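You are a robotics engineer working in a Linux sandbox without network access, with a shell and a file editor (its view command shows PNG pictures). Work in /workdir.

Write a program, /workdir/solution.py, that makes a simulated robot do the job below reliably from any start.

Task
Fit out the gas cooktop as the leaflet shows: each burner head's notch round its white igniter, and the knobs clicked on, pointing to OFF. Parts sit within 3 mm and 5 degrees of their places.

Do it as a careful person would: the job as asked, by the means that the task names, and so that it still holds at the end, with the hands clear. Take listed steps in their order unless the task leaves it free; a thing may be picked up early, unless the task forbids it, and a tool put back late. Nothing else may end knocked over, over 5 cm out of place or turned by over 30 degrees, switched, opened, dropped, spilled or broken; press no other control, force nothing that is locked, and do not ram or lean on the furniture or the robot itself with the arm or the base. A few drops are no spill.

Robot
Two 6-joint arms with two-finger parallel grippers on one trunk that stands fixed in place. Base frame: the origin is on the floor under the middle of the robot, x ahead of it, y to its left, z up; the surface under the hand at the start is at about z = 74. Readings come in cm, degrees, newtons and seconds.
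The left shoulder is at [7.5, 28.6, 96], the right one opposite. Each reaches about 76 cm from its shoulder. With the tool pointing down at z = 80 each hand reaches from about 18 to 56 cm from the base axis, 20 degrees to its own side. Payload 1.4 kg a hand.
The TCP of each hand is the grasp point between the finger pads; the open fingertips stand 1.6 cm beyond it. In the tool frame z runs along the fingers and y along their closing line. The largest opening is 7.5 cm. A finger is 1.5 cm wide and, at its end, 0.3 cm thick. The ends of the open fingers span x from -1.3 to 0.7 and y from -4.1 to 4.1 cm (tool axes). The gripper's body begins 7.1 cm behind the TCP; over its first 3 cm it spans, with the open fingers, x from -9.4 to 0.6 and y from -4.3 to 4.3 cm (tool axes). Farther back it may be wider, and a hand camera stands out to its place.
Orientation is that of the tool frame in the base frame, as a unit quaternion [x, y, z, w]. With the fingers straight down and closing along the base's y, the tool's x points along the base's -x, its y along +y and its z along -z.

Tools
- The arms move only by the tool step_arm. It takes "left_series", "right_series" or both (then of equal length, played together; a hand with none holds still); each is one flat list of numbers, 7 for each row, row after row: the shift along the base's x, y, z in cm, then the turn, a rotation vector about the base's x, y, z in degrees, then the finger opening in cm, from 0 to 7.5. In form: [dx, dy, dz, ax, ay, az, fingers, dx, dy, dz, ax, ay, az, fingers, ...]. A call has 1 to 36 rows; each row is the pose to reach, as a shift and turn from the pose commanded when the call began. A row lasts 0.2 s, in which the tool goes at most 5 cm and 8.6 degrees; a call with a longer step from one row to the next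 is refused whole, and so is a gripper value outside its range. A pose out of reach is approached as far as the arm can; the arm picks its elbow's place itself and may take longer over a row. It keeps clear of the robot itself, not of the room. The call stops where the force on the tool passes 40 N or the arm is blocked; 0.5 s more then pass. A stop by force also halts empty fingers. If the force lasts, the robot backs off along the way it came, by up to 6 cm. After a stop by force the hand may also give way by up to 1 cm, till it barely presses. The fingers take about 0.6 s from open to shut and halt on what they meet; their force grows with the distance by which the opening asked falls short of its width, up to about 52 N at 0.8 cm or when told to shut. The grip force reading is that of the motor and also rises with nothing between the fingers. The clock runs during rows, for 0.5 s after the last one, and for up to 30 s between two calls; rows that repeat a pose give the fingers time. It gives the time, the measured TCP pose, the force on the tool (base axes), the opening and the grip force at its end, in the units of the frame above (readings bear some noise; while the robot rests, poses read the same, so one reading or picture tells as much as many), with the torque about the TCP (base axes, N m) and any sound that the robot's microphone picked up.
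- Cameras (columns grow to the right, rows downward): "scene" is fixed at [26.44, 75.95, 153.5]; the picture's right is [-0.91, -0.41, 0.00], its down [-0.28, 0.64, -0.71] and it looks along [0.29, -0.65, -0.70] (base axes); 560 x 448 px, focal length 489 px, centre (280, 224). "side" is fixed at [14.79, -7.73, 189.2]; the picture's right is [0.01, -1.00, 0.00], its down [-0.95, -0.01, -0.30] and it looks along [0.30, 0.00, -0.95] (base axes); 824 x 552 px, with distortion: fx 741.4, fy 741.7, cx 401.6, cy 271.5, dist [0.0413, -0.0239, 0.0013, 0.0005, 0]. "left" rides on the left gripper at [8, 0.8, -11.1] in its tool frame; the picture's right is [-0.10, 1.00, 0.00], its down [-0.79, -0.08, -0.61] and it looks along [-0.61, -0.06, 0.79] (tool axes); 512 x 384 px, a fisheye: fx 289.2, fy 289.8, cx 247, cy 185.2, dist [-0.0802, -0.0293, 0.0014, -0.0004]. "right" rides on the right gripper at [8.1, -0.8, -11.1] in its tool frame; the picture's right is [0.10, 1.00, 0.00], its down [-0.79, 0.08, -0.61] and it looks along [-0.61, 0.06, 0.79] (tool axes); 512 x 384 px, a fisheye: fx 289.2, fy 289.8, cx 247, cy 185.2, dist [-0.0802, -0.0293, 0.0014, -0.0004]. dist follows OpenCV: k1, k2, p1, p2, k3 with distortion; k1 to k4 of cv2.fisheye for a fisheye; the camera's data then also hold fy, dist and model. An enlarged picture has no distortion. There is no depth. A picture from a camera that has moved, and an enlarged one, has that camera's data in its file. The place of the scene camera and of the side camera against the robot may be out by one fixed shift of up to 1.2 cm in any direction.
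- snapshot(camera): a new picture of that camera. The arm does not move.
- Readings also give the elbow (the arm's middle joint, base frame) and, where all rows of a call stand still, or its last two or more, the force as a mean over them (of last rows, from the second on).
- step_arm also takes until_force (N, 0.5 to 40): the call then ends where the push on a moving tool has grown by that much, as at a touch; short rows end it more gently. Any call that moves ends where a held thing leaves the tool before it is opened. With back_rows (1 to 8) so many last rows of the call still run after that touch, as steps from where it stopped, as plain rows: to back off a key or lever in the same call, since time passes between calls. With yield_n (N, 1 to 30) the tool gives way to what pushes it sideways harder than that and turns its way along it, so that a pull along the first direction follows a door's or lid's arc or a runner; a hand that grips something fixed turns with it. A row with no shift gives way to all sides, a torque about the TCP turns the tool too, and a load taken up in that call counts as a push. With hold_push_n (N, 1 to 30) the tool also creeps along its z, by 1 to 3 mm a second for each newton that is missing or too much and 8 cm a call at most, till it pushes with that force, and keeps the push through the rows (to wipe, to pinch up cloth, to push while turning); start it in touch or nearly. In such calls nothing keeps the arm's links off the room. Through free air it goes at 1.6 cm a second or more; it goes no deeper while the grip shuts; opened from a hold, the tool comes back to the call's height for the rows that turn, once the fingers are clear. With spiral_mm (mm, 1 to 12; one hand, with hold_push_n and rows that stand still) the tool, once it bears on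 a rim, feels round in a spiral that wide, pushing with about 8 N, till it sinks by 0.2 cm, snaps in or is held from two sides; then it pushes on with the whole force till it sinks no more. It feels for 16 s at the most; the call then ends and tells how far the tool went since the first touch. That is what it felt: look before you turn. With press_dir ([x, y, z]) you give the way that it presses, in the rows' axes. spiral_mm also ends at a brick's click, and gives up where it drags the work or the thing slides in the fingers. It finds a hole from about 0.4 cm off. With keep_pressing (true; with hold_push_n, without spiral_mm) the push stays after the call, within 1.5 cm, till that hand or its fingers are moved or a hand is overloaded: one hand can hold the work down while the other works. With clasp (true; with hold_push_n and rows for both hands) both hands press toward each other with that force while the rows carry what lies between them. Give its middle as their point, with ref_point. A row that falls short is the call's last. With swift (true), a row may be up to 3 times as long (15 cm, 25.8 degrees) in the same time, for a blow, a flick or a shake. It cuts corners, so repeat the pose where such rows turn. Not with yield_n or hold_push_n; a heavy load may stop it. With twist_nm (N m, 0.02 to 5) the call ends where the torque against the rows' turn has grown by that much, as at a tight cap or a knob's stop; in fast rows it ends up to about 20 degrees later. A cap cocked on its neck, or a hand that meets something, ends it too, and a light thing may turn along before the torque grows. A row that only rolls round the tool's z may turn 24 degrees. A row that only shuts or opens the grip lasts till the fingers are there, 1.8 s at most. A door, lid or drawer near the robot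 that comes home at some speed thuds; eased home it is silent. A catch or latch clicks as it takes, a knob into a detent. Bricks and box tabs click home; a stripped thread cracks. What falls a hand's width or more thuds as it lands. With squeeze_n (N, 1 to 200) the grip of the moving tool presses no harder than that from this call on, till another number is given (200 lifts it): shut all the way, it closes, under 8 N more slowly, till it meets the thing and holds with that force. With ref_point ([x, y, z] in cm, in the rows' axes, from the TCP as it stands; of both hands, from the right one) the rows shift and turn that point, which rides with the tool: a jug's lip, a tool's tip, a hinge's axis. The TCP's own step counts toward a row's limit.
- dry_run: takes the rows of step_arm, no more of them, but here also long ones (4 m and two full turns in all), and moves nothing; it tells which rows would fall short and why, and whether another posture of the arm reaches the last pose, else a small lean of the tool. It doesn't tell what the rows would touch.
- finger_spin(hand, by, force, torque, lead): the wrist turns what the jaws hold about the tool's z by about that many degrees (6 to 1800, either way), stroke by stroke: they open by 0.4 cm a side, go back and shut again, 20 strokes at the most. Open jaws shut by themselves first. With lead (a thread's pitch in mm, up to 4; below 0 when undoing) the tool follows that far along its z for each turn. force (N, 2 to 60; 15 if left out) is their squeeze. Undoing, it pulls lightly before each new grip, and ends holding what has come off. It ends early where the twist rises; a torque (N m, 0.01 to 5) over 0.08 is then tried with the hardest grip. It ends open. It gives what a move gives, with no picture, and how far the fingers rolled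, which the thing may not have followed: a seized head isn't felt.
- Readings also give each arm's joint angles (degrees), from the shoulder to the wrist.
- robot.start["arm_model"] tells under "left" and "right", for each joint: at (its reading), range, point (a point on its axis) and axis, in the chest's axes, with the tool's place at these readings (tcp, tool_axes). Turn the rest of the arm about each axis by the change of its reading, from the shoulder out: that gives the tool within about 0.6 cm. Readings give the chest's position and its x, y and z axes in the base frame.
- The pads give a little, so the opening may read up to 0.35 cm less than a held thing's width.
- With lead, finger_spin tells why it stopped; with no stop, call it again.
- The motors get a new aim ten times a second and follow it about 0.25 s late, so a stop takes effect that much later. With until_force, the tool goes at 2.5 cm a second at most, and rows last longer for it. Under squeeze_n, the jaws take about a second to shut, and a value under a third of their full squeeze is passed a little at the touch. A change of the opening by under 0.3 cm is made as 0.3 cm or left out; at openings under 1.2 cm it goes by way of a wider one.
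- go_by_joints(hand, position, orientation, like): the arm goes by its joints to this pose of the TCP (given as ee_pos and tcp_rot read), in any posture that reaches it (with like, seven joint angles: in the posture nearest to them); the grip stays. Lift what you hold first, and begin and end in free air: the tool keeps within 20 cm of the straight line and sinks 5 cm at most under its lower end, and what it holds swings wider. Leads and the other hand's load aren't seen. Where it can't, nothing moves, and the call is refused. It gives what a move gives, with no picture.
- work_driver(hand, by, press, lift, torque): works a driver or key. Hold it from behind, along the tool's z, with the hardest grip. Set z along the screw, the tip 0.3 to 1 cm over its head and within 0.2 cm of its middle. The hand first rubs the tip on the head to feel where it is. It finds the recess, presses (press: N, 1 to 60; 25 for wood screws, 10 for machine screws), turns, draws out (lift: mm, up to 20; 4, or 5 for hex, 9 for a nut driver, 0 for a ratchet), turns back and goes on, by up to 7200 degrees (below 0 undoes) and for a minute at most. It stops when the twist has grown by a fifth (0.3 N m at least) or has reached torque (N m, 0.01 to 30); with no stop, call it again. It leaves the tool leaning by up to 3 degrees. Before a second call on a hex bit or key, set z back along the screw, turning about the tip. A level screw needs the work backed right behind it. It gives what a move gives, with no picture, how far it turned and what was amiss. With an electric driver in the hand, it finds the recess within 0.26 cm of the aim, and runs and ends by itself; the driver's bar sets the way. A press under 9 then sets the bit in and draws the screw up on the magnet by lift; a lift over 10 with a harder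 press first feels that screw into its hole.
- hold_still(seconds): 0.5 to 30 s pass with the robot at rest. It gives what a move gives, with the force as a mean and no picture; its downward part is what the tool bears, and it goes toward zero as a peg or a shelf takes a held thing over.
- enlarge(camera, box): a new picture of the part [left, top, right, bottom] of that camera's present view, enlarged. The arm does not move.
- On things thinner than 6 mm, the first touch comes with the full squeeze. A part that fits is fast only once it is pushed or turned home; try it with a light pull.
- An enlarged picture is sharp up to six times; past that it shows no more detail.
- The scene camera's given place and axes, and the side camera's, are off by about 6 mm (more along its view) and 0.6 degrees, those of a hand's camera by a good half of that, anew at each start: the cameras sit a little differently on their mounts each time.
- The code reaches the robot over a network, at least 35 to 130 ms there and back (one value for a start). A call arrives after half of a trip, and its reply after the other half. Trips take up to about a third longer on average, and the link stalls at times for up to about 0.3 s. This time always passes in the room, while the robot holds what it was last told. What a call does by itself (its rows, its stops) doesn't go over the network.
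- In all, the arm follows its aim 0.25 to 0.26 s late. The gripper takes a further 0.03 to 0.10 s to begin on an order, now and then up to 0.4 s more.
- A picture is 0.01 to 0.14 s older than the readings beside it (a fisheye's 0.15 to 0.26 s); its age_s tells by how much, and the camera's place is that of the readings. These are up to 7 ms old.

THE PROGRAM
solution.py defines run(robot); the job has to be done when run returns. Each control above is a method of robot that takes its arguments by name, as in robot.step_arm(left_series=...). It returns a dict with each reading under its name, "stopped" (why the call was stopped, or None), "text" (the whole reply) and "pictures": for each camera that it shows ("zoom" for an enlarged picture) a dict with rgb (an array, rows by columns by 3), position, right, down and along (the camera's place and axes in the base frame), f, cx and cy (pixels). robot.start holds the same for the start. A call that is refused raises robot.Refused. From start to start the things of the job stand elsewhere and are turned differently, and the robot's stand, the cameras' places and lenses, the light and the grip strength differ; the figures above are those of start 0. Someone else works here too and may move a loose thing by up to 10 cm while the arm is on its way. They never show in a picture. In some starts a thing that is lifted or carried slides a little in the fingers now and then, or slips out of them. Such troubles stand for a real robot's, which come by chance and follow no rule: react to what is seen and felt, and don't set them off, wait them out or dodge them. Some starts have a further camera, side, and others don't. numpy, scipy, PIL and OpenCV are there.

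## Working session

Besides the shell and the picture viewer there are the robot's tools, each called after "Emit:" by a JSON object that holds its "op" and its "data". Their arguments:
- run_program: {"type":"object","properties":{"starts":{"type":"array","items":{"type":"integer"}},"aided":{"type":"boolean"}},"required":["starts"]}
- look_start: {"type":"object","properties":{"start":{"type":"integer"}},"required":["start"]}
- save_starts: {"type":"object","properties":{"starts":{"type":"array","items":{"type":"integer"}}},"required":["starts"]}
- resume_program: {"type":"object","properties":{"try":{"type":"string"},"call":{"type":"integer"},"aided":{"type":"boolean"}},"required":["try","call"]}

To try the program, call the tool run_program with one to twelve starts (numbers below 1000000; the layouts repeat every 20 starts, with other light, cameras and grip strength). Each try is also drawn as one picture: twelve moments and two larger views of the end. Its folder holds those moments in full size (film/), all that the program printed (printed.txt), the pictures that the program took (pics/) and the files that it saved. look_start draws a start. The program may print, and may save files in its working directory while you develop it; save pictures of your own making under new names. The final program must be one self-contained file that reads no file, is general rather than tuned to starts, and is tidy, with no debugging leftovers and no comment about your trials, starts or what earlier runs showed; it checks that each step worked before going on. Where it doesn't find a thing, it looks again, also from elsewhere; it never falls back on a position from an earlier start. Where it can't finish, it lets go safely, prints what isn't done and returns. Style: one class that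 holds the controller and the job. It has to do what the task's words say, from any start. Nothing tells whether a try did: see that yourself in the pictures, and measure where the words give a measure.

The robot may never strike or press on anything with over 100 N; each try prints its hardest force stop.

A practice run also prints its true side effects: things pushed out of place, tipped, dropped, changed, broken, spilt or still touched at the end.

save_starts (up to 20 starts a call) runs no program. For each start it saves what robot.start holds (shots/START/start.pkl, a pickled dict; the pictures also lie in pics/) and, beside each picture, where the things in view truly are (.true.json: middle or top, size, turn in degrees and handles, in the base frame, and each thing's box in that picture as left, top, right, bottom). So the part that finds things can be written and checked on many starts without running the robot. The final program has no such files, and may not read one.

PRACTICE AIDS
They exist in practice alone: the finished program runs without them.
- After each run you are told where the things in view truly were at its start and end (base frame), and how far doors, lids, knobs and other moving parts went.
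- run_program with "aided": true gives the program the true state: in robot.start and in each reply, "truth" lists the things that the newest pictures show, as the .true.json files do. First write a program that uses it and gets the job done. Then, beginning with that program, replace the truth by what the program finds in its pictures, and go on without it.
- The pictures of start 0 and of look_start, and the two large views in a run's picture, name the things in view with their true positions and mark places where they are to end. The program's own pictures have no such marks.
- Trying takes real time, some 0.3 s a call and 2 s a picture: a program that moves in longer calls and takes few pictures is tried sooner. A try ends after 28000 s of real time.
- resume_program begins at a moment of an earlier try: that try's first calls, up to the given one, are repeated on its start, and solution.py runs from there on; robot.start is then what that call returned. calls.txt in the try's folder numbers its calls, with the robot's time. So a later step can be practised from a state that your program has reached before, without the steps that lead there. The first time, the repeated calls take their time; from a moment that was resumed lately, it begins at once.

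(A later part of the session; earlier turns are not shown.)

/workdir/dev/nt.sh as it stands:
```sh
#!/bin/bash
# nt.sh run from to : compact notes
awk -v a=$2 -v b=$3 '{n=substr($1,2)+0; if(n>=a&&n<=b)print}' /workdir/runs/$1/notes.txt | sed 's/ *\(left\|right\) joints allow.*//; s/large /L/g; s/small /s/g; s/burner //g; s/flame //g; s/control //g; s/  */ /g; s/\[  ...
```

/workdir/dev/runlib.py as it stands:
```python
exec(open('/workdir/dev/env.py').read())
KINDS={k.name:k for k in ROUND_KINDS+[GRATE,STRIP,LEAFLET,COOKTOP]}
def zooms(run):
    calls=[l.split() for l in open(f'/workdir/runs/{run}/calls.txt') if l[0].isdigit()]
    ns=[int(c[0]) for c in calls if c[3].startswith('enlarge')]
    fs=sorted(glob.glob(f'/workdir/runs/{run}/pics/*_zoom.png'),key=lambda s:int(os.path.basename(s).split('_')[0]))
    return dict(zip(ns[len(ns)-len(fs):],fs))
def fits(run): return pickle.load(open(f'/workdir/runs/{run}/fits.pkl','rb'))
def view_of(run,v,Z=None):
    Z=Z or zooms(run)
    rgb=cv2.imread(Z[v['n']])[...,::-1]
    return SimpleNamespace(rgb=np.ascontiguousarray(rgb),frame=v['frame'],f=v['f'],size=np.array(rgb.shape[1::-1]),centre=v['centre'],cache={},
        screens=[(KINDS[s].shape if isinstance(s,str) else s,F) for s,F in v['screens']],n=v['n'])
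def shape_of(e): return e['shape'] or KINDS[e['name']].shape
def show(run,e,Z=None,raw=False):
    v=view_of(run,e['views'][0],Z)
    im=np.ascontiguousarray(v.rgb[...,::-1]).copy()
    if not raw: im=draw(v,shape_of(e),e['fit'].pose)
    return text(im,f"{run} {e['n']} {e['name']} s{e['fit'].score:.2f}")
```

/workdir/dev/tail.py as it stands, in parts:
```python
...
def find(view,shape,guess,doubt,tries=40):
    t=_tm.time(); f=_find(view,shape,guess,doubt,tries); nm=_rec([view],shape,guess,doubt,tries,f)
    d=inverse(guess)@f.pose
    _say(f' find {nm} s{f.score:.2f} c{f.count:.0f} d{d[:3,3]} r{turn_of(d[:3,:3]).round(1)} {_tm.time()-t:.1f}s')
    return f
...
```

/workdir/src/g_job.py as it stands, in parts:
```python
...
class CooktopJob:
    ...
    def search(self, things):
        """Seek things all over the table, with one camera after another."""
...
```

View /workdir/runs/020_start203/film.png

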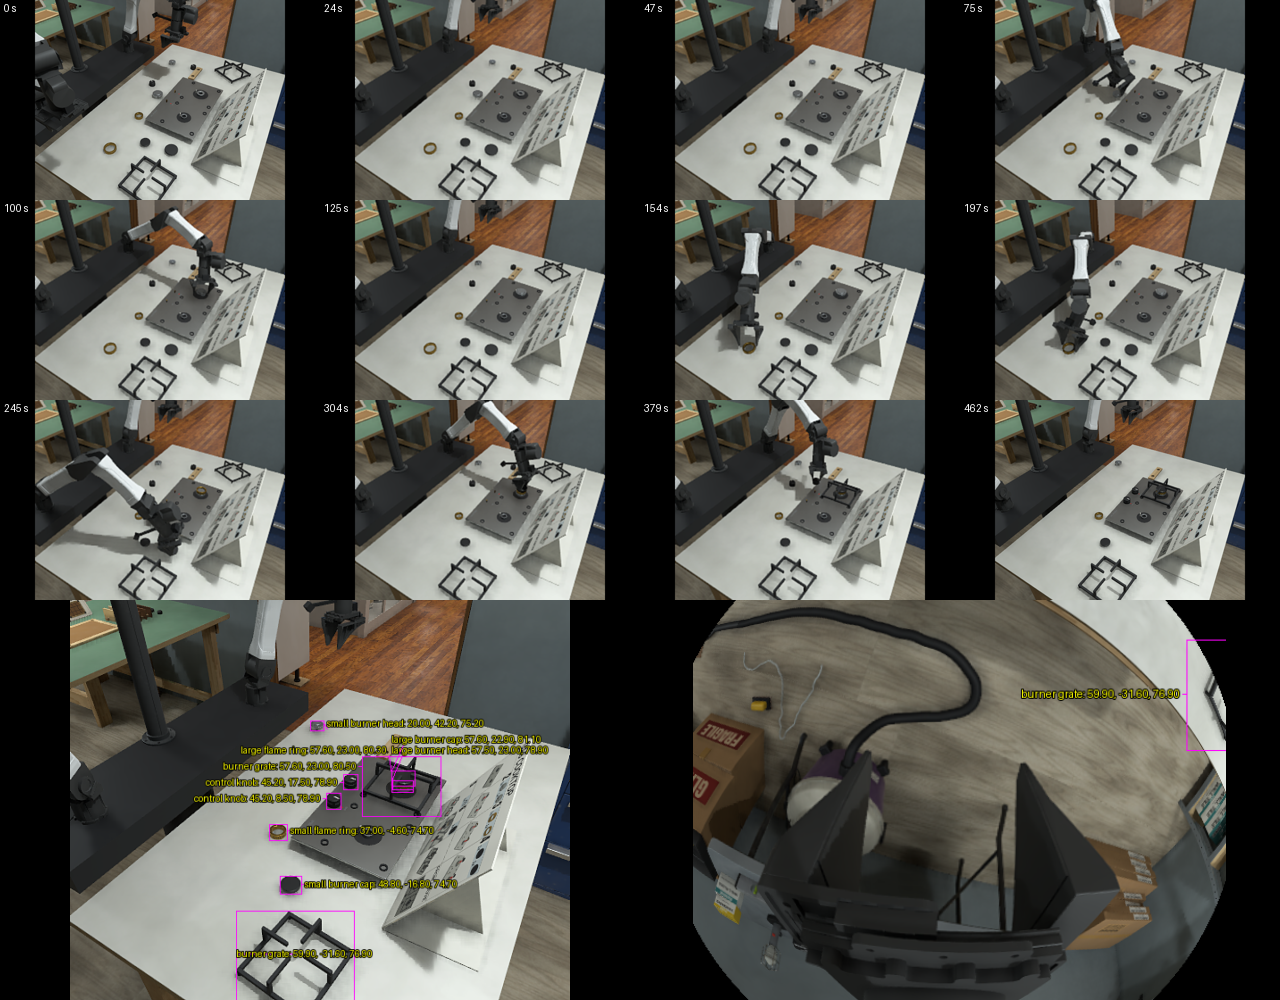

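```bash
cd /workdir && dev/nt.sh 020_start216 124 200 150 | grep -v 'find [Ls]\(ring\|cap\)\|find knob\|find Lhead\| yaw ' | head -120
```

```text
[124] find shead s0.79 c194 d[0. 0.01 0.01] r[0.1 0.3 0.1] 0.2s
[124] examine scene shead (36.68,0.51,74.00 y30.2 l0.0) -> ('(36.67,0.52,74.00 y30.3 l0.0)', np.float64(0.79), 'truth[-0.17 1.48 -0.05] y30 l0')
[124] next_move move 0.4 right T(36.39,0.27,76.41 h40.2 t25.0) -> T(57.45,-18.50,80.08 h10.2 t25.0) final=True
[124] approach right shead T(-0.37,-0.06,2.41 h10.0 t25.0)
[125] ~r n5 d[0. 0. 0.] r0.0 got[-0.04 0.06 -0.03] F[0.7 -0.4 0.5] w6.14/0.1 
[125] travel right T(36.39,0.27,76.41 h40.2 t25.0)
[126] ~r n25 d[29.72 40.96 -13.4 ] r86.8 got[29.29 41.03 -13.21] F[-0.3 0.4 -0.5] w6.14/0.1 
[127] ~r n8 d[-7.51 18.12 0.15] r25.5 got[-7.39 18.09 0.1 ] F[-1. -2.3 1.2] w6.14/0.0 
[128] ~r n2 d[0.31 -0.04 -2.65] r0.4 got[0.23 0.17 -2.61] F[-0.9 0.2 1. ] w6.14/0.0 
[129] find shead s0.76 c290 d[0.28 -0.19 -0.97] r[-0.2 -0.1 -1. ] 0.4s
[129] err [0.68 -3.47 -1.29] [-6.47 0.88 0.2 ]
[129] pick right shead T(-0.37,-0.06,2.41 h10.0 t25.0)
[130] ~r n7 d[0.38 -0.22 -2.81] r1.2 got[0.67 -0.56 -2.82] F[0.6 0.6 0.8] w6.14/0.2 
[131] find shead s0.77 c565 d[0.01 0.11 -0. ] r[0. -0.2 0.2] 0.6s
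[131] err [0.74 -3.55 -1.29] [-6.59 1.05 0.21]
[132] ~r n7 d[-0.35 0.43 0. ] r0.7 got[-0.38 0.5 0.02] F[0. 0. 0.] w6.14/0.0 
[133] find shead s0.76 c562 d[-0.05 0.14 -0.01] r[0.1 0. 0.1] 1.2s
[133] err [0.85 -3.64 -1.28] [-6.63 0.99 0.21]
[134] ~r n2 d[-0.08 0.02 -2.53] r0.3 got[0.02 -0.02 -2.48] F[-0.4 0.2 1.4] w6.14/0.2 {'until_force': 15} 
[135] find shead s0.75 c582 d[0.03 -0.01 -0.01] r[-0.1 0. -0.2] 0.6s
[135] err [0.82 -3.65 -1.27] [-6.57 1. 0.21]
[136] ~r n2 d[0. 0. 0.] r0.0 got[-0.06 0.02 -0.14] F[0. 0.4 -0.8] w4.25/58.8 
[137] find shead s0.71 c563 d[0.13 -0.14 0.19] r[0.2 0.3 0. ] 0.6s
[137] held (36.80,0.49,74.05 y29.6 l0.5) in tool [0.54 -0.08 2.26] [-0.42 -0. -0.91] truth[-0.21 1.52 -0. ] y30 l0
[137] insert shead (57.82,-18.43,77.67 y0.2 l0.0)
[137] travel right T(57.34,-18.43,79.95 h10.3 t25.0)
[138] ~r n4 d[0. 0. 8.05] r0.0 got[0.02 0.07 8.08] F[0.1 0.4 -1.2] w0.0/40.4 stopped in row 4 (right hand): the held thing left the tool; the commande
[138] !! TROUBLE in travel the right arm was stopped: stopped in row 4 (right hand): the held thing left the tool; the commanded pose is now the measu
[138] recover
[138] give_up_held
[138] release
[139] ~r n2 d[0. 0. 0.] r0.0 got[0.02 -0.02 -0.04] F[0. -0.8 -0.8] w6.07/0.1 
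[140] ~r n3 d[0. 0. 3.49] r0.0 got[0.05 0.04 3.2 ] F[0. -0.2 -0.6] w6.07/0.0 
[141] ~r n2 d[0. 0. 1.77] r0.0 got[0.08 0.08 1.84] F[0.2 -0.4 0.1] w6.07/0.0 
[141] check_table
[142] unconfirmed [('shead', '(36.81,0.56,82.13 y29.9 l0.5)', True)]
[142] travel right T(14.00,-58.00,97.00 h-70.0 t0.0)
[143] ~r n25 d[-13.03 -55.47 6.62] r93.1 got[-13.29 -55.53 6.65] F[-0.5 -0.1 -0.9] w6.07/0.1 
[144] ~r n8 d[-9.5 -3.82 1.31] r18.7 got[-9.51 -3.84 1.55] F[-0.4 1.2 -0.6] w6.07/0.0 
[144] unconfirmed [('shead', '(36.81,0.56,82.13 y29.9 l0.5)', True)]
[144] survey scene [1] [1]
[146] find shead s0.56 c134 d[0.06 0.06 -0.02] r[0.2 -0.1 0.2] 0.1s
[146] examine scene shead (35.83,-7.30,74.00 y0.0 l0.0) -> ('(35.92,-7.22,74.00 y-27.1 l0.0)', np.float64(0.6), 'truth[-0.72 1.02 -0.05] y152 l180')
[147] find shead s0.65 c147 d[-0.01 -0.04 0.01] r[0.3 0.2 0.6] 0.3s
[147] examine scene shead T(35.44,-7.70,76.50 h-0.0 t0.0) -> ('T(35.46,-7.73,76.51 h153.5 t0.3)', np.float64(0.77), 'truth[-0.26 1.53 -0.06] y152 l180
[148] find shead s0.57 c132 d[-0.24 -0.29 -0.34] r[-0.2 0.1 1.5] 0.9s
[148] examine scene shead (35.83,-7.30,74.00 y0.0 l0.0) -> ('(35.92,-7.22,74.00 y-26.8 l0.0)', np.float64(0.6), 'truth[-0.72 1.02 -0.05] y152 l180')
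[149] find shead s0.31 c66 d[0. 0.04 0.08] r[1. 1.4 1.3] 0.6s
[149] examine scene shead T(37.50,-5.78,76.88 h-144.0 t60.0) -> None
[150] find shead s0.26 c61 d[0.34 -0.06 0.05] r[1. -3. 0.7] 0.3s
[150] examine scene shead (36.07,-7.26,75.45 y48.0 l62.0) -> None
[151] find shead s0.61 c116 d[1.8 2.36 1.89] r[13.8 -10.8 -2.7] 0.4s
[151] examine scene shead (46.96,13.45,75.45 y-72.0 l62.0) -> ('(50.22,12.06,75.08 y-82.4 l51.9)', np.float64(0.61), 'truth[-15.04 -17.27 -0.65] y152 
[152] find shead s0.58 c90 d[0.22 0.52 0.46] r[-5.1 16.3 -0.1] 0.4s
[152] examine scene shead (49.42,12.24,74.44 y-96.0 l35.0) -> ('(50.18,12.04,75.07 y-94.4 l51.5)', np.float64(0.58), 'truth[-14.99 -17.26 -0.65] y152 
[153] find shead s0.27 c69 d[0.9 -0.41 0.13] r[-6.7 -23.7 -0.2] 0.6s
[153] examine scene shead (34.54,-6.83,75.45 y0.0 l62.0) -> None
[153] -> [0]
[153] next_move move 48.7 right T(35.46,-8.58,75.75 h90.0 t50.0) -> T(35.73,-11.59,77.04 h123.5 t39.7) final=False
[153] approach right shead (0.38,0.76,0.76 y63.4 l50.3)
[153] travel right T(35.46,-8.58,75.75 h90.0 t50.0)
[154] ~r n25 d[25.44 41.06 -15.6 ] r139.8 got[25.49 40.8 -15.53] F[-0.8 -0.6 0.7] w6.07/0.2 
[155] ~r n5 d[-3.75 9.32 -0.05] r24.0 got[-3.52 9.47 -0.17] F[-0.5 -0.8 -0.7] w6.07/0.1 
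[156] ~r n2 d[-0.28 0.1 -1.4 ] r0.9 got[-0.36 0.06 -1.4 ] F[-0.2 -0.3 0.4] w6.07/0.1 
[157] find shead s0.76 c276 d[0.76 0.79 -0.22] r[-0.5 2.2 1.1] 0.5s
[157] err [0.46 -2.57 -1.49] [-6.57 1. 0.21]
[157] pick right shead (0.38,0.76,0.76 y63.4 l50.3)
[158] ~r n7 d[0.41 -1.02 -1.52] r2.8 got[0.23 -0.79 -1.44] F[-0.2 -0.7 0.1] w6.07/0.1 
[159] find shead s0.74 c471 d[-0.2 -0.11 0.03] r[0. -0. -0.2] 0.6s
[159] err [0.58 -2.76 -1.46] [-6.57 1. 0.21]
[160] ~r n3 d[0.06 -0.04 -3.11] r0.3 got[0.07 0.1 -3.03] F[-1.1 -0.7 0.1] w6.07/0.1 {'until_force': 15} 
[161] find shead s0.75 c576 d[-0.16 -0.11 0.07] r[-0.1 0. 0.1] 1.1s
[161] err [0.67 -2.93 -1.38] [-6.57 1. 0.21]
[162] ~r n2 d[-0.1 0.03 -0.16] r0.0 got[-0.05 -0.05 -0.18] F[-0.7 -0.3 2.5] w6.07/0.1 
[163] ~r n2 d[0. 0. 0.] r0.0 got[-0.03 0.04 0.01] F[0. -0.2 0.4] w4.29/59.1 
[164] find shead s0.75 c592 d[0.18 -0.03 -0.03] r[0.6 0. 1.3] 0.3s
[164] held T(35.56,-7.71,76.55 h150.8 t2.3) in tool [-1.18 -0.12 0.15] [0.76 -0.01 0.64] truth[-0.2 1.54 -0.01] y153 l179
[164] set_down (35.31,-10.95,76.20 y59.6 l90.0)
[164] travel right T(35.68,-11.68,77.08 h122.9 t40.2)
[165] ~r n3 d[0. 0. 3.81] r0.0 got[-0.13 -0.16 3.59] F[1. 0.1 -1.7] w4.25/58.2 
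[166] ~r n17 d[0.36 -2.92 0.22] r93.6 got[0.44 -2.77 0.26] F[0.6 -0.1 1. ] w4.25/58.0 
[167] find shead s0.75 c594 d[0.02 0.03 -0.02] r[-0. 0.1 -0.4] 0.4s
[167] held (35.38,-10.77,78.78 y59.3 l91.1) in tool [-1.18 -0.13 0.11] [0.77 -0.01 0.64] truth[0.73 1.61 1.94] y128 l91
[168] ~r n7 d[-0.09 -0.18 -0.97] r1.4 got[-0.12 -0.36 -0.94] F[0.1 0. 0. ] w4.25/57.9 
[168] sink right 5
[169] ~r n2 d[0. 0. -0.5] r0.0 got[0.04 0.03 -0.51] F[0.3 -0.6 0.7] w4.25/58.0 
[170] ~r n2 d[0. 0. -0.5] r0.0 got[-0.05 0.02 -0.44] F[0.4 -0.4 -0.4] w4.25/57.7 
[171] ~r n2 d[0. 0. -0.5] r0.0 got[-0.01 0. -0.58] F[-1.1 -1. -0.4] w4.25/58.0 
[172] ~r n2 d[0. 0. -0.5] r0.0 got[0.03 0. -0.45] F[-1.5 0.1 -0.6] w4.25/58.2 
[173] ~r n2 d[0. 0. -0.5] r0.0 got[-0.02 0.03 -0.48] F[0.8 0.1 0.6] w4.25/57.4 
[174] ~r n2 d[0. 0. -0.5] r0.0 got[-0.03 0. -0.45] F[0. 0.1 -0.9] w4.25/58.0 
[175] ~r n2 d[0. 0. -0.5] r0.0 got[0.02 -0.05 -0.56] F[-1.1 -0.6 0.1] w4.25/58.0 
[176] ~r n2 d[0. 0. -0.5] r0.0 got[0.16 -0.01 -0.25] F[-1. 0. 2.5] w4.25/58.5 
[177] ~r n2 d[0. 0. -0.5] r0.0 got[0.17 -0.18 -0.08] F[-2.2 -0.3 4.5] w4.25/57.4 
[178] ~r n2 d[0. 0. 0.6] r0.0 got[-0.06 -0.05 0.16] F[-0.4 0.3 0.7] w4.25/58.1 
[178] -> False
[179] find shead s0.74 c585 d[0.01 0.01 -0.05] r[0.2 -0.2 -0.3] 0.4s
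[179] held (35.52,-11.33,74.18 y56.9 l88.5) in tool [-1.2 -0.13 0.07] [0.76 -0.01 0.65] truth[0.7 1.67 1.99] y122 l88
[179] err [0.67 -2.93 0.6 ] [-6.57 1. 0.21]
[179] release
[180] ~r n2 d[0. 0. 0.] r0.0 got[-0.04 0.04 -0.03] F[0.1 0.7 -0.8] w6.07/0.0 
[181] ~r n3 d[0. 0. 4.64] r0.0 got[0.03 0.25 4.32] F[0.3 -0.1 -0.8] w6.07/0.0 
[181] => [('shead', '(35.52,-11.33,74.00 y56.9 l0.0)', False, 'truth[3.78 2.23 0.95] y-55 l90')]
[181] check_table
[182] unconfirmed [('shead', '(35.52,-11.33,74.00 y56.9 l0.0)', np.True_)]
[182] travel right T(14.00,-58.00,97.00 h-70.0 t0.0)
[183] ~r n2 d[0. 0. 0.84] r0.0 got[-0.04 -0.01 0.9 ] F[0.7 1. -0.6] w6.07/0.0 
[184] ~r n28 d[-8.32 -40.13 12.13] r142.2 got[-8.25 -40.35 12.06] F[0.7 -1.4 0.8] w6.07/0.0 
[185] ~r n13 d[-13.63 -6.2 4.89] r54.0 got[-13.65 -6.19 4.92] F[-0.1 -2.7 0.4] w6.07/0.0 
[185] unconfirmed [('shead', '(35.52,-11.33,74.00 y56.9 l0.0)', np.True_)]
[185] survey scene [1] [1]
[187] find shead s0.21 c31 d[0.24 0.09 -0.02] r[-0. 0.1 0.2] 0.3s
[187] examine scene shead (40.23,-13.49,74.00 y0.0 l0.0) -> None
[188] find shead s0.67 c123 d[-0.9 -1.29 0.97] r[5.7 -0.8 10.2] 0.3s
[188] examine scene shead (40.88,-6.33,76.20 y-48.0 l90.0) -> ('(39.72,-8.96,76.16 y-43.1 l89.8)', np.float64(0.67), 'truth[-0.26 1.57 0.04] y-54 l90'
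[189] find shead s0.49 c57 d[0.52 -0.47 -0.44] r[-8.9 -13.6 -0. ] 0.3s
[189] examine scene shead (42.62,-8.26,75.45 y168.0 l62.0) -> None
[190] find shead s0.66 c88 d[1.1 0.75 0.39] r[-17.5 13. -0. ] 0.6s
[190] examine scene shead T(39.56,-9.15,76.88 h-24.0 t60.0) -> ('T(40.69,-7.13,76.89 h-9.8 t49.0)', np.float64(0.66), 'truth[-1.44 -1.26 0.13] y-54 l9
[191] find shead s0.39 c52 d[1.12 -0.48 -0.75] r[-1. -2.6 -2.2] 0.4s
```

```bash
cd /workdir && dev/nt.sh 020_start216 191 215 150 | grep -v 'find \| yaw ' | head -50; echo ------; dev/nt.sh 020_start214 360 480 150 | grep -v 'find [Ls]\(ring\|cap\|head\)\| yaw ' | grep -v ' err \| ~' | head -120
```

```text
[191] examine scene shead (40.79,-9.93,76.20 y144.0 l90.0) -> None
[192] examine scene shead (40.02,-12.45,76.20 y144.0 l90.0) -> None
[193] examine scene shead (40.11,-8.66,76.20 y-48.0 l90.0) -> ('(39.70,-8.98,76.16 y-43.3 l90.0)', np.float64(0.71), 'truth[-0.23 1.59 0.04] y-54 l90'
[194] examine scene shead T(39.76,-5.85,76.88 h-24.0 t60.0) -> ('T(40.72,-6.33,76.91 h28.3 t49.0)', np.float64(0.65), 'truth[-1.46 -2.06 0.11] y-54 l9
[194] -> [0]
[194] !! TROUBLE in carry no shead is within reach for the s
[194] recover
[194] check_table
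[195] unconfirmed [('shead', '(39.70,-8.98,76.16 y-43.3 l90.0)', False)]
[195] survey scene [1] [1]
[197] examine scene shead (40.29,-13.50,74.00 y0.0 l0.0) -> None
[198] examine scene shead (40.22,-8.63,76.20 y-48.0 l90.0) -> ('(39.70,-8.98,76.16 y-43.3 l89.8)', np.float64(0.71), 'truth[-0.24 1.59 0.04] y-54 l90'
[199] examine scene shead (40.80,-6.50,76.20 y-48.0 l90.0) -> ('(39.72,-8.97,76.16 y-43.3 l89.8)', np.float64(0.68), 'truth[-0.26 1.58 0.04] y-54 l90'
[200] examine scene shead (42.72,-8.24,75.45 y168.0 l62.0) -> ('(47.26,-3.13,79.03 y171.0 l61.2)', np.float64(0.51), 'truth[-5.97 -5.39 -3.43] y-54 l9
[201] examine scene shead T(38.51,-8.15,76.88 h-24.0 t60.0) -> None
[202] examine scene shead (40.97,-11.15,75.45 y168.0 l62.0) -> None
[203] examine scene shead T(40.64,-6.60,76.88 h-24.0 t60.0) -> None
[204] examine scene shead (40.25,-12.15,74.44 y120.0 l35.0) -> None
[204] -> [0]
[204] !! TROUBLE in carry no shead is within reach for the s
[204] recover
[204] check_table
[205] unconfirmed [('shead', '(39.70,-8.98,76.16 y-43.3 l89.8)', False)]
[205] survey scene [1] [1]
[207] examine scene shead (40.29,-13.50,74.00 y0.0 l0.0) -> None
[208] examine scene shead (40.22,-8.63,76.20 y-48.0 l90.0) -> ('(39.70,-8.98,76.16 y-43.3 l89.8)', np.float64(0.7), 'truth[-0.24 1.59 0.04] y-54 l90')
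[209] examine scene shead (40.80,-6.50,76.20 y-48.0 l90.0) -> ('(39.73,-8.96,76.16 y-43.2 l89.7)', np.float64(0.69), 'truth[-0.26 1.57 0.04] y-54 l90'
[210] examine scene shead T(38.52,-8.15,76.88 h-24.0 t60.0) -> None
[211] examine scene shead (39.94,-12.43,76.20 y144.0 l90.0) -> None
[212] examine scene shead (42.72,-8.24,75.45 y168.0 l62.0) -> None
[213] examine scene shead (40.40,-10.21,75.45 y144.0 l62.0) -> None
[214] examine scene shead T(40.46,-6.80,76.88 h-24.0 t60.0) -> None
[214] -> [0]
[214] !! TROUBLE in carry no shead is within reach for the s
[214] recover
[214] check_table
[215] unconfirmed [('shead', '(39.70,-8.98,76.16 y-43.3 l89.8)', False)]
[215] survey scene [1] [1]
------
[360] next_move move 5.3 left T(35.29,19.05,75.95 h-75.8 t0.0) -> T(45.33,-2.77,79.65 h69.9 t0.0) final=True
[360] approach left knob T(-0.03,-0.08,1.95 h70.0 t0.0)
[361] travel left T(35.29,19.05,75.95 h-75.8 t0.0)
[364] find knob s0.73 c269 d[-0.2 0.08 -0.08] r[-2.2 2.1 -0.1] 0.6s
[364] pick left knob T(-0.03,-0.08,1.95 h70.0 t0.0)
[366] find knob s0.79 c485 d[-0.01 -0.11 0.02] r[-0.1 -0.1 -0.2] 0.4s
[368] find knob s0.68 c446 d[0.05 0.01 0.01] r[-0.1 -0. -0.3] 0.4s
[370] find knob s0.63 c416 d[-0.1 0.08 0.02] r[-0. 0.1 -0.9] 0.7s
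[370] held (35.24,18.97,74.00 y-147.6 l0.5) in tool [-0.13 0.09 1.81] [-0. 0. -1.] truth[-0.24 -0.06 -0.02] y-147 l0
[370] insert knob (45.36,-2.70,77.70 y-0.1 l0.0)
[370] travel left T(45.40,-2.86,79.51 h71.5 t0.3)
[371] !! TROUBLE in travel the left arm was stopped: stopped in row 4 (left hand): the held thing left the tool; the commanded pose is now the measure
[371] recover
[371] give_up_held
[371] release
[374] check_table
[375] unconfirmed [('knob', '(35.29,18.91,81.28 y-147.7 l0.2)', True)]
[375] travel left T(14.00,58.00,97.00 h70.0 t0.0)
[377] unconfirmed [('knob', '(35.29,18.91,81.28 y-147.7 l0.2)', True)]
[377] survey scene [1] [1]
[379] find knob s0.32 c58 d[-0.05 0. -0.01] r[-0.3 0.2 0.1] 0.3s
[379] examine scene knob (40.03,15.16,74.00 y0.0 l0.0) -> None
[380] find knob s0.28 c47 d[-0.01 -0.68 -0.04] r[0. 0. -0.] 0.3s
[380] examine scene knob (45.75,18.12,74.00 y0.0 l0.0) -> None
[381] find knob s0.22 c36 d[-0.02 0.5 0.03] r[-0.2 -0.1 0. ] 0.3s
[381] examine scene knob (45.75,28.58,74.00 y0.0 l0.0) -> None
[382] find knob s0.33 c60 d[0.7 2.04 0.12] r[-0.4 -0.2 0.1] 0.5s
[382] examine scene knob (39.24,12.99,74.00 y0.0 l0.0) -> None
[383] find knob s0.48 c42 d[-0.19 -0.02 0.08] r[-1.2 3.5 -0. ] 0.4s
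[383] examine scene knob T(40.05,13.69,76.85 h96.0 t25.0) -> None
[384] find knob s0.39 c41 d[-0.17 0.08 -0.01] r[2.7 4.7 0.1] 0.5s
[384] examine scene knob T(39.67,13.62,76.57 h48.0 t60.0) -> None
[385] find knob s0.42 c44 d[-0.2 -0.21 0.04] r[-2.1 5.4 -0. ] 0.6s
[385] examine scene knob T(40.45,13.59,76.57 h144.0 t60.0) -> None
[386] find knob s0.61 c69 d[-0.16 -4.33 -0.89] r[5.2 27.1 0. ] 1.5s
[386] examine scene knob (40.04,14.41,74.56 y96.0 l18.0) -> ('(44.42,12.99,75.27 y95.1 l45.4)', np.float64(0.61), 'truth[-5.24 1.34 -0.63] y56 l170')
[387] find knob s0.50 c56 d[0.31 0.02 1.11] r[2.1 1.4 0.1] 0.8s
[387] examine scene knob (40.12,13.38,75.80 y96.0 l90.0) -> None
[388] find knob s0.48 c86 d[-1.84 1.11 -0.19] r[0.5 2.5 -0.1] 0.6s
[388] examine scene knob (40.35,6.36,75.80 y0.0 l90.0) -> None
[389] find knob s0.36 c60 d[-0.01 0.08 0.47] r[0.8 -14.4 0.1] 0.6s
[389] examine scene knob (39.77,14.49,75.03 y-72.0 l35.0) -> None
[389] -> [0]
[389] next_move move 6.2 left T(44.43,14.82,77.69 h86.3 t15.6) -> T(44.93,-2.62,80.70 h-10.1 t30.0) final=True
[389] approach left knob T(-0.43,0.08,3.00 h-10.0 t30.0)
[389] travel left T(44.43,14.82,77.69 h86.3 t15.6)
[391] find knob s0.27 c68 d[1.72 4.71 -1.44] r[4.4 -0.2 0.6] 2.2s
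[392] find knob s0.29 c74 d[-0.97 4.72 1.01] r[8.2 -8.1 -0.6] 1.5s
[392] !! TROUBLE in approach the knob is not where it was 
[392] recover
[392] check_table
[393] unconfirmed [('knob', '(44.42,12.99,75.27 y95.1 l45.4)', True)]
[393] travel left T(14.00,58.00,97.00 h70.0 t0.0)
[394] unconfirmed [('knob', '(44.42,12.99,75.27 y95.1 l45.4)', True)]
[394] survey scene [1] [1]
[396] find knob s0.33 c61 d[0.06 -0. -0. ] r[-0.3 -0.2 0.1] 0.3s
[396] examine scene knob (39.88,15.16,74.00 y0.0 l0.0) -> None
[397] find knob s0.27 c46 d[-0.05 -0.51 -0.03] r[-0.1 0.1 0. ] 0.3s
[397] examine scene knob (45.80,17.93,74.00 y0.0 l0.0) -> None
[398] find knob s0.50 c44 d[0.02 -0.13 -0.46] r[0.3 1.8 0. ] 0.4s
[398] examine scene knob T(39.96,13.66,76.85 h96.0 t25.0) -> None
[399] find knob s0.83 c50 d[0.06 0.07 1.16] r[-0.1 3.1 -0. ] 0.8s
[399] examine scene knob (40.26,1.62,75.80 y0.0 l90.0) -> ('(41.43,1.58,75.86 y0.1 l93.1)', np.float64(0.83), 'truth[-3.45 13.62 -0.3 ] y56 l170')
[400] find knob s0.71 c26 d[0.04 -0.04 1.16] r[-0. 2.9 -0. ] 0.6s
[400] examine scene knob (40.26,6.32,75.80 y0.0 l90.0) -> ('(41.43,6.20,75.86 y0.0 l92.9)', np.float64(0.71), 'truth[-3.44 9. -0.3 ] y56 l170')
[401] find knob s0.77 c43 d[0.1 -0.12 1.45] r[-0.2 2.7 -0. ] 0.4s
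[401] examine scene knob (40.26,3.97,75.80 y0.0 l90.0) -> ('(41.72,3.72,75.86 y0.2 l92.7)', np.float64(0.77), 'truth[-3.73 11.48 -0.3 ] y56 l170')
[402] find knob s0.75 c24 d[0.15 -0.16 1.17] r[-0. 2.9 0. ] 0.5s
[402] examine scene knob (40.26,8.87,75.80 y0.0 l90.0) -> ('(41.44,8.52,75.86 y0.0 l92.9)', np.float64(0.75), 'truth[-3.45 6.68 -0.3 ] y56 l170')
[403] find knob s0.44 c35 d[-0.31 -0.09 0.21] r[8.9 13.4 -0.2] 1.6s
[403] examine scene knob T(40.25,13.45,76.57 h120.0 t60.0) -> None
[404] find knob s0.50 c36 d[-0.3 -0.15 0.13] r[-10.1 12.6 0. ] 0.4s
[404] examine scene knob T(39.79,13.55,76.57 h72.0 t60.0) -> ('T(40.01,13.77,76.76 h80.2 t48.1)', np.float64(0.5), 'truth[-0.88 0.53 -0.45] y56 l170')
[404] -> [0]
[404] next_move move 10.7 left T(55.51,16.74,75.97 h-72.1 t40.0) -> T(35.34,-0.24,75.97 h20.0 t40.0) final=False
[404] approach left knob T(-0.00,-0.71,1.97 h90.0 t40.0)
[404] travel left T(55.51,16.74,75.97 h-72.1 t40.0)
[407] find knob s0.76 c256 d[-0.22 0.67 0.22] r[1.7 1.5 -0.6] 0.8s
[407] pick left knob T(-0.00,-0.71,1.97 h90.0 t40.0)
[409] find knob s0.70 c464 d[-0. 0.03 0.03] r[-0.2 0.2 0.2] 0.3s
[411] find knob s0.70 c478 d[-0.04 -0.11 -0.02] r[-0. -0. 0.] 0.4s
[413] find knob s0.72 c518 d[0.02 0.02 -0.01] r[-0.1 0. 0.1] 0.4s
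[415] find knob s0.64 c485 d[0.07 0.04 0.1 ] r[-0.1 -0.1 0.3] 1.1s
[415] held (55.66,16.09,74.04 y-162.0 l0.1) in tool [0.65 0.04 2. ] [-0.65 0. -0.76] truth[-0.16 0.01 -0.05] y-162 l0
[415] set_down (36.00,0.00,74.00 y-70.0 l0.0)
[415] travel left T(35.27,-0.31,75.95 h19.4 t40.2)
[419] find knob s0.68 c512 d[0.01 0.01 0.03] r[0.2 -0.2 -1.6] 0.8s
[419] held (36.04,0.04,76.63 y-71.5 l0.3) in tool [0.63 0.03 1.99] [-0.64 0.01 -0.77] truth[3.16 15.15 -2.35] y56 l170
[420] sink left 5
[425] -> False
[426] find knob s0.68 c515 d[0.01 -0.07 0.01] r[-1.6 0.1 -0.2] 0.4s
[426] held (36.01,0.23,74.10 y-70.3 l1.1) in tool [0.68 0.03 1.93] [-0.67 0.01 -0.75] truth[3.17 14.99 0.18] y56 l170
[426] release
[429] find knob s0.73 c479 d[-0.02 0. 0.16] r[-0.5 1. 0.8] 0.3s
[429] => [('knob', '(36.01,0.23,74.00 y-69.4 l0.0)', False, 'truth[3.19 14.97 0.28] y56 l170')]
[429] check_table
[430] unconfirmed [('knob', '(36.01,0.23,74.00 y-69.4 l0.0)', False)]
[430] travel left T(14.00,58.00,97.00 h70.0 t0.0)
[434] unconfirmed [('knob', '(36.01,0.23,74.00 y-69.4 l0.0)', False)]
[434] survey scene [1] [1]
[436] find knob s0.73 c142 d[-0.11 0.02 -0.03] r[0.4 0.5 -0. ] 0.1s
[436] examine scene knob (36.21,-0.17,74.00 y0.0 l0.0) -> ('(36.12,-0.17,74.00 y-69.5 l0.0)', np.float64(0.8), 'truth[3.08 15.37 0.28] y56 l170')
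[436] -> [0]
[436] next_move move 0.9 right T(35.82,-0.07,76.07 h-19.5 t20.0) -> T(45.16,-2.93,79.77 h49.9 t20.0) final=True
[436] approach right knob T(-0.20,-0.24,2.07 h50.0 t20.0)
[437] travel right T(35.82,-0.07,76.07 h-19.5 t20.0)
[441] find knob s0.81 c289 d[0.27 0.13 -0.28] r[0.2 -0.3 -0.1] 0.4s
[441] pick right knob T(-0.20,-0.24,2.07 h50.0 t20.0)
[443] find knob s0.69 c453 d[-0.22 -0.07 0.03] r[-0. 0.1 0.2] 0.2s
[445] find knob s0.69 c454 d[-0.03 -0.02 0.02] r[0.1 -0.1 0. ] 0.3s
[447] find knob s0.69 c481 d[-0.03 -0.02 0.01] r[-0.1 0.1 0. ] 0.2s
[450] find knob s0.62 c429 d[0.08 0.11 0.06] r[0.1 0. 0.1] 0.3s
[450] held (36.22,-0.13,74.02 y-69.0 l0.2) in tool [0.27 0.02 1.98] [-0.34 -0. -0.94] truth[2.98 15.33 0.26] y56 l170
[450] insert knob (45.36,-2.70,77.70 y-0.1 l0.0)
[450] travel right T(45.10,-3.04,79.65 h49.9 t20.2)
[453] find knob s0.67 c466 d[0.08 -0.02 -0.03] r[-0.1 0.1 -0.3] 0.6s
[453] held (45.54,-2.67,81.80 y-0.9 l0.1) in tool [0.25 -0.05 2.02] [-0.35 -0. -0.94] truth[-6.34 17.87 -7.52] y56 l170
[454] find cooktop s0.68 c136 d[0.62 -0.27 0.24] r[-0.1 -0.6 0. ] 0.9s
[454] line_up (45.36,-2.70,77.70 y-0.1 l0.0) 1.65
[456] find knob s0.71 c307 d[-0. 0. -0.02] r[0.1 -0.1 -0.1] 0.4s
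```

View /workdir/runs/020_start214/film.png

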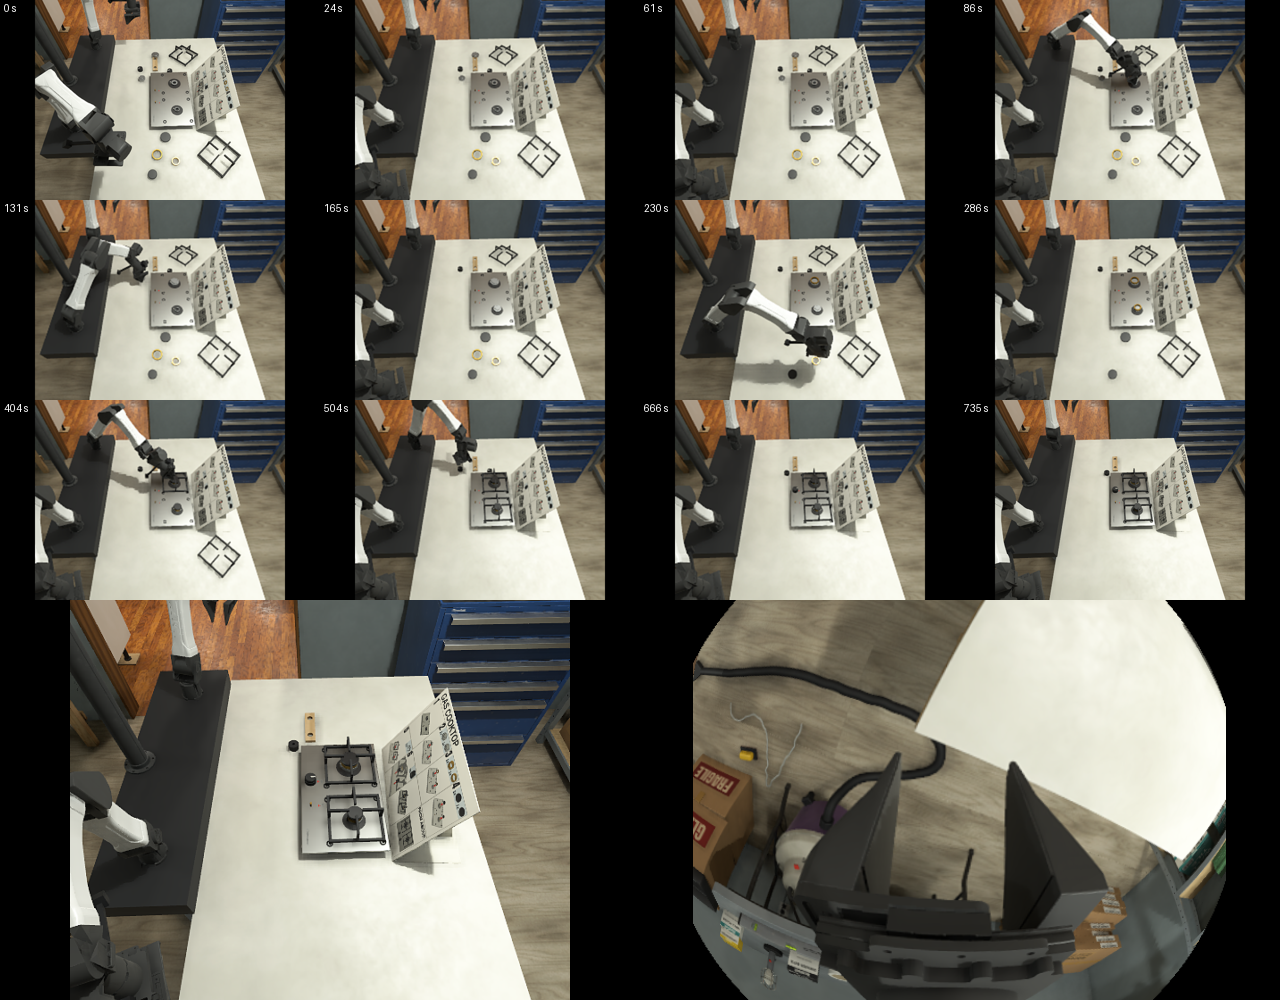

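```bash
cd /workdir && cat dev/vf.py | head -40; python3 dev/vf.py tmp/a.png 4 320 020_start214:383r,386r,399r,404r
```

```text
# vf.py out cols h RUN:n[r] ...   overlay of the fits made at call n (r: raw picture too)
exec(open('/workdir/dev/runlib.py').read())
ims=[]
for a in sys.argv[4:]:
    run,ns=a.split(':'); F=fits(run); Z=zooms(run)
    for n in ns.split(','):
        raw=n.endswith('r'); n=int(n.rstrip('r'))
        es=[e for e in F if e['n']==n]
        if raw or not es: ims.append(text(cv2.imread(Z[n]),f'{run} {n}'))
        ims+=[show(run,e,Z) for e in es]
montage(ims,sys.argv[1],int(sys.argv[2]),int(sys.argv[3]))
```

View /workdir/tmp/a.png

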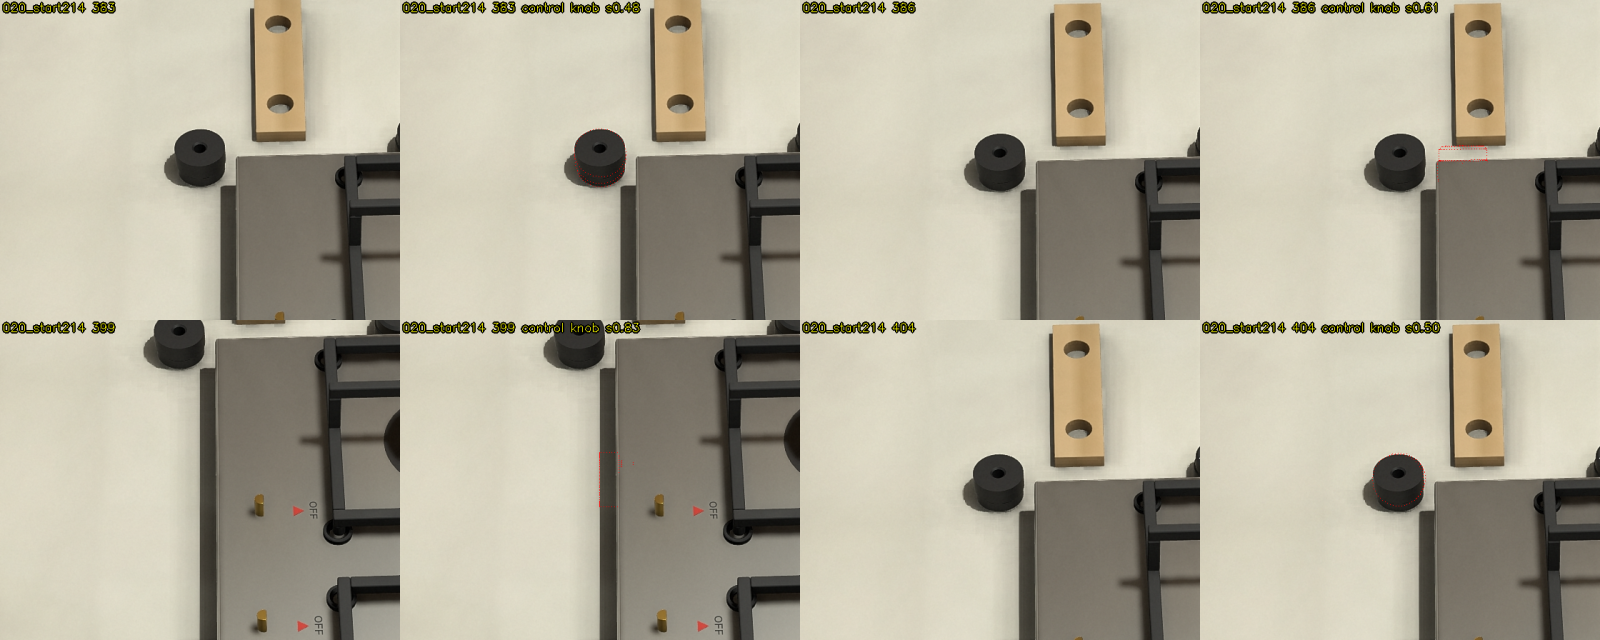

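```bash
cd /workdir && python3 - <<'E'
import glob,re
for f in sorted(glob.glob('runs/*/notes.txt')):
    L=open(f).read().split('\n')
    for i,l in enumerate(L):
        if 'TROUBLE' in l and 'left the tool' in l:
            prev=[x for x in L[max(0,i-12):i] if ' held ' in x][-1:]
            mv=L[i-1]
            nxt=[x for x in L[i:i+150] if 'examine' in x and 'truth' in x][:1]
            got=re.search(r'got\[(.*?)\]',mv)
            ins=[x for x in L[max(0,i-12):i] if 'insert' in x or 'set_down' in x][-1:]
            print(f[5:18],l[:6],' '.join(ins[0].split()[2:5])[:20] if ins else '', re.search(r'held (\(.*?\))',prev[0]).group(1) if prev else '', 'got',' '.join(got.group(1).split()) if got else '', '=>', re.sub(r'\s+',' ',nxt[0][nxt[0].find('->'):]).replace('np.float64','')[:100] if nxt else '')
E
grep -h "moved\|Someone" runs/0[12]*/printed.txt | sort | uniq -c | head
```

```text
      1  moved [61.43, 37.19, 83.75] tilt 42.2 [-2.1, -0.3, -5.8] 0.67 [67.4, 35.4, 80.6] 3 75.0 
      1  moved [62.59, 36.85, 83.86] tilt 42.4 [-2.0, -0.4, -5.4] 0.67 [67.7, 35.4, 80.8] 3 75.0 
      1  moved [64.08, 36.29, 83.69] tilt 42.4 [-1.6, -0.8, -4.3] 0.67 [68.4, 35.0, 80.8] 3 75.0 Traceback (most recent call last):
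  File "<stdin>", line 11, in <module>
AttributeError: 'NoneType' object has no attribute 'group'
```

```bash
cd /workdir && python3 - <<'E'
import glob,re
for f in sorted(glob.glob('runs/*/notes.txt')):
    L=open(f).read().split('\n')
    for i,l in enumerate(L):
        if 'TROUBLE' in l and 'left the tool' in l:
            prev=[x for x in L[max(0,i-12):i] if ' held (' in x][-1:]
            mv=L[i-1]
            nxt=[x for x in L[i:i+150] if 'examine' in x and 'truth' in x][:1]
            got=re.search(r'got\[(.*?)\]',mv)
            ins=[x for x in L[max(0,i-12):i] if 'insert' in x or 'set_down' in x][-1:]
            print(f[5:18],l[:5],' '.join(ins[0].split()[2:5])[:14] if ins else '', re.search(r'held (\(.*? )',prev[0]).group(1) if prev else '', 'got',' '.join(got.group(1).split()) if got else '', '=>', re.sub(r'\s+',' ',nxt[0][nxt[0].find('->'):]).replace('np.float64','')[:100] if nxt else '')
E
```

```text
011_start17/n [58]  control knob ( (31.52,10.81,74.02  got -0.02 0.03 7.19 => 
013_start17/n [167] small flame ri (53.30,-34.74,74.05  got 0.2 0.01 8.52 => -> ('T(53.02,-33.55,75.31 h-0.0 t0.2)', (0.82), 'truth[-0.22 -0.45 0.04] y94 l0')
013_start2/no [137] large flame ri (33.71,5.48,73.99  got -0.05 0.02 8.48 => -> ('(33.83,5.52,74.00 y-0.0 l0.0)', (0.77), 'truth[0.27 0.28 0.05] y42 l0')
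016_start29/n [69]  (36.00,-6.00,7  got 0.67 0.19 8.71 => -> ('T(55.77,4.40,81.97 h-20.4 t23.0)', (0.67), 'truth[ 13.06 -13.89 -5.66] y-87 l0')
018_start104/ [284] small burner c (36.92,-0.55,74.02  got -0.05 -0.04 9.19 => -> ('T(37.07,4.34,75.43 h-0.0 t0.8)', (0.77), 'truth[ 0.63 -1.25 -0.03] y-52 l180')
018_start104/ [365] small burner c (33.39,3.55,74.01  got 8.51 -1.57 0.63 => -> ('(40.20,-1.11,74.00 y-0.0 l0.0)', (0.77), 'truth[ 0.6 -1.19 0. ] y-139 l0')
018_start108/ [92]  (36.00,6.00,74 (51.20,28.55,74.04  got -15.26 -23.1 0.89 => -> ('(36.68,8.00,74.00 y47.5 l0.0)', (0.72), 'truth[ 0.42 1.1 -0.05] y24 l0')
018_start110/ [117] (36.00,6.00,74 (48.92,46.76,74.08  got -0.06 0.12 -3.89 => -> ('(35.39,7.09,74.00 y0.1 l0.0)', (0.75), 'truth[-0.59 0.61 -0.05] y69 l0')
018_start112/ [111] large burner h (56.03,30.87,74.03  got -0.16 -0.04 8.01 => -> ('(55.75,30.89,74.00 y-91.4 l0.0)', (0.76), 'truth[-0.45 0.51 -0.05] y-91 l0')
018_start112/ [403] burner grate ( (74.99,-35.34,74.11  got 0.15 0.15 10.16 => -> ('(72.70,-35.72,74.00 y13.0 l0.0)', (0.76), 'truth[-0.8 0.62 0.05] y-167 l0')
018_start112/ [582] (36.00,0.00,74  got -10.09 1.7 0.16 => -> ('(39.17,-0.64,74.00 y26.3 l0.0)', (0.87), 'truth[-0.47 0.64 -0.01] y26 l0')
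018_start116/ [97]  (36.00,0.00,74 (53.14,20.75,74.03  got -5.19 -10.11 0.46 => -> ('(50.75,16.56,74.43 y-142.1 l34.8)', (0.68), 'truth[0.31 0.89 0.04] y51 l34')
020_start200/ [362] burner grate ( (76.33,-40.27,74.01  got -0.03 -0.1 8.26 => -> ('(75.48,-40.23,74.00 y22.6 l0.0)', (0.83), 'truth[ 0.42 -0.27 0.06] y113 l0')
020_start200/ [448] control knob ( (59.34,32.11,74.01  got -9.21 -2.13 0.35 => -> ('(65.89,31.66,74.00 y10.0 l0.0)', (0.73), 'truth[ 0.41 -0.46 -0.02] y8 l0')
020_start203/ [104] large flame ri (37.20,-27.50,74.03  got 0.13 -0.02 8.17 => -> ('(36.71,-27.70,74.00 y0.0 l0.0)', (0.83), 'truth[0.49 0.5 0.05] y-167 l0')
020_start206/ [319] control knob ( (51.36,25.87,74.03  got -0.2 -0.1 7.36 => -> ('(51.55,23.22,75.80 y81.1 l89.6)', (0.81), 'truth[ 0.97 0.48 -0.01] y-99 l90')
020_start214/ [161] small flame ri (54.90,-45.24,74.02  got 0. -0.03 8.39 => -> ('(54.81,-45.09,74.00 y-0.0 l0.0)', (0.68), 'truth[-0.21 0.09 0.05] y176 l0')
020_start214/ [371] control knob ( (35.24,18.97,74.00  got 0.05 -0.05 7.28 => -> ('(44.42,12.99,75.27 y95.1 l45.4)', (0.61), 'truth[-5.24 1.34 -0.63] y56 l170')
020_start216/ [138] small burner h (36.80,0.49,74.05  got 0.02 0.07 8.08 => -> ('(35.92,-7.22,74.00 y-27.1 l0.0)', (0.6), 'truth[-0.72 1.02 -0.05] y152 l180')
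020_start217/ [178] (36.00,0.00,74 (66.34,-37.83,74.03  got -16.65 2.6 0.09 => -> ('(55.69,-36.39,74.00 y0.0 l0.0)', (0.85), 'truth[-0.59 0.99 0. ] y88 l0')
```

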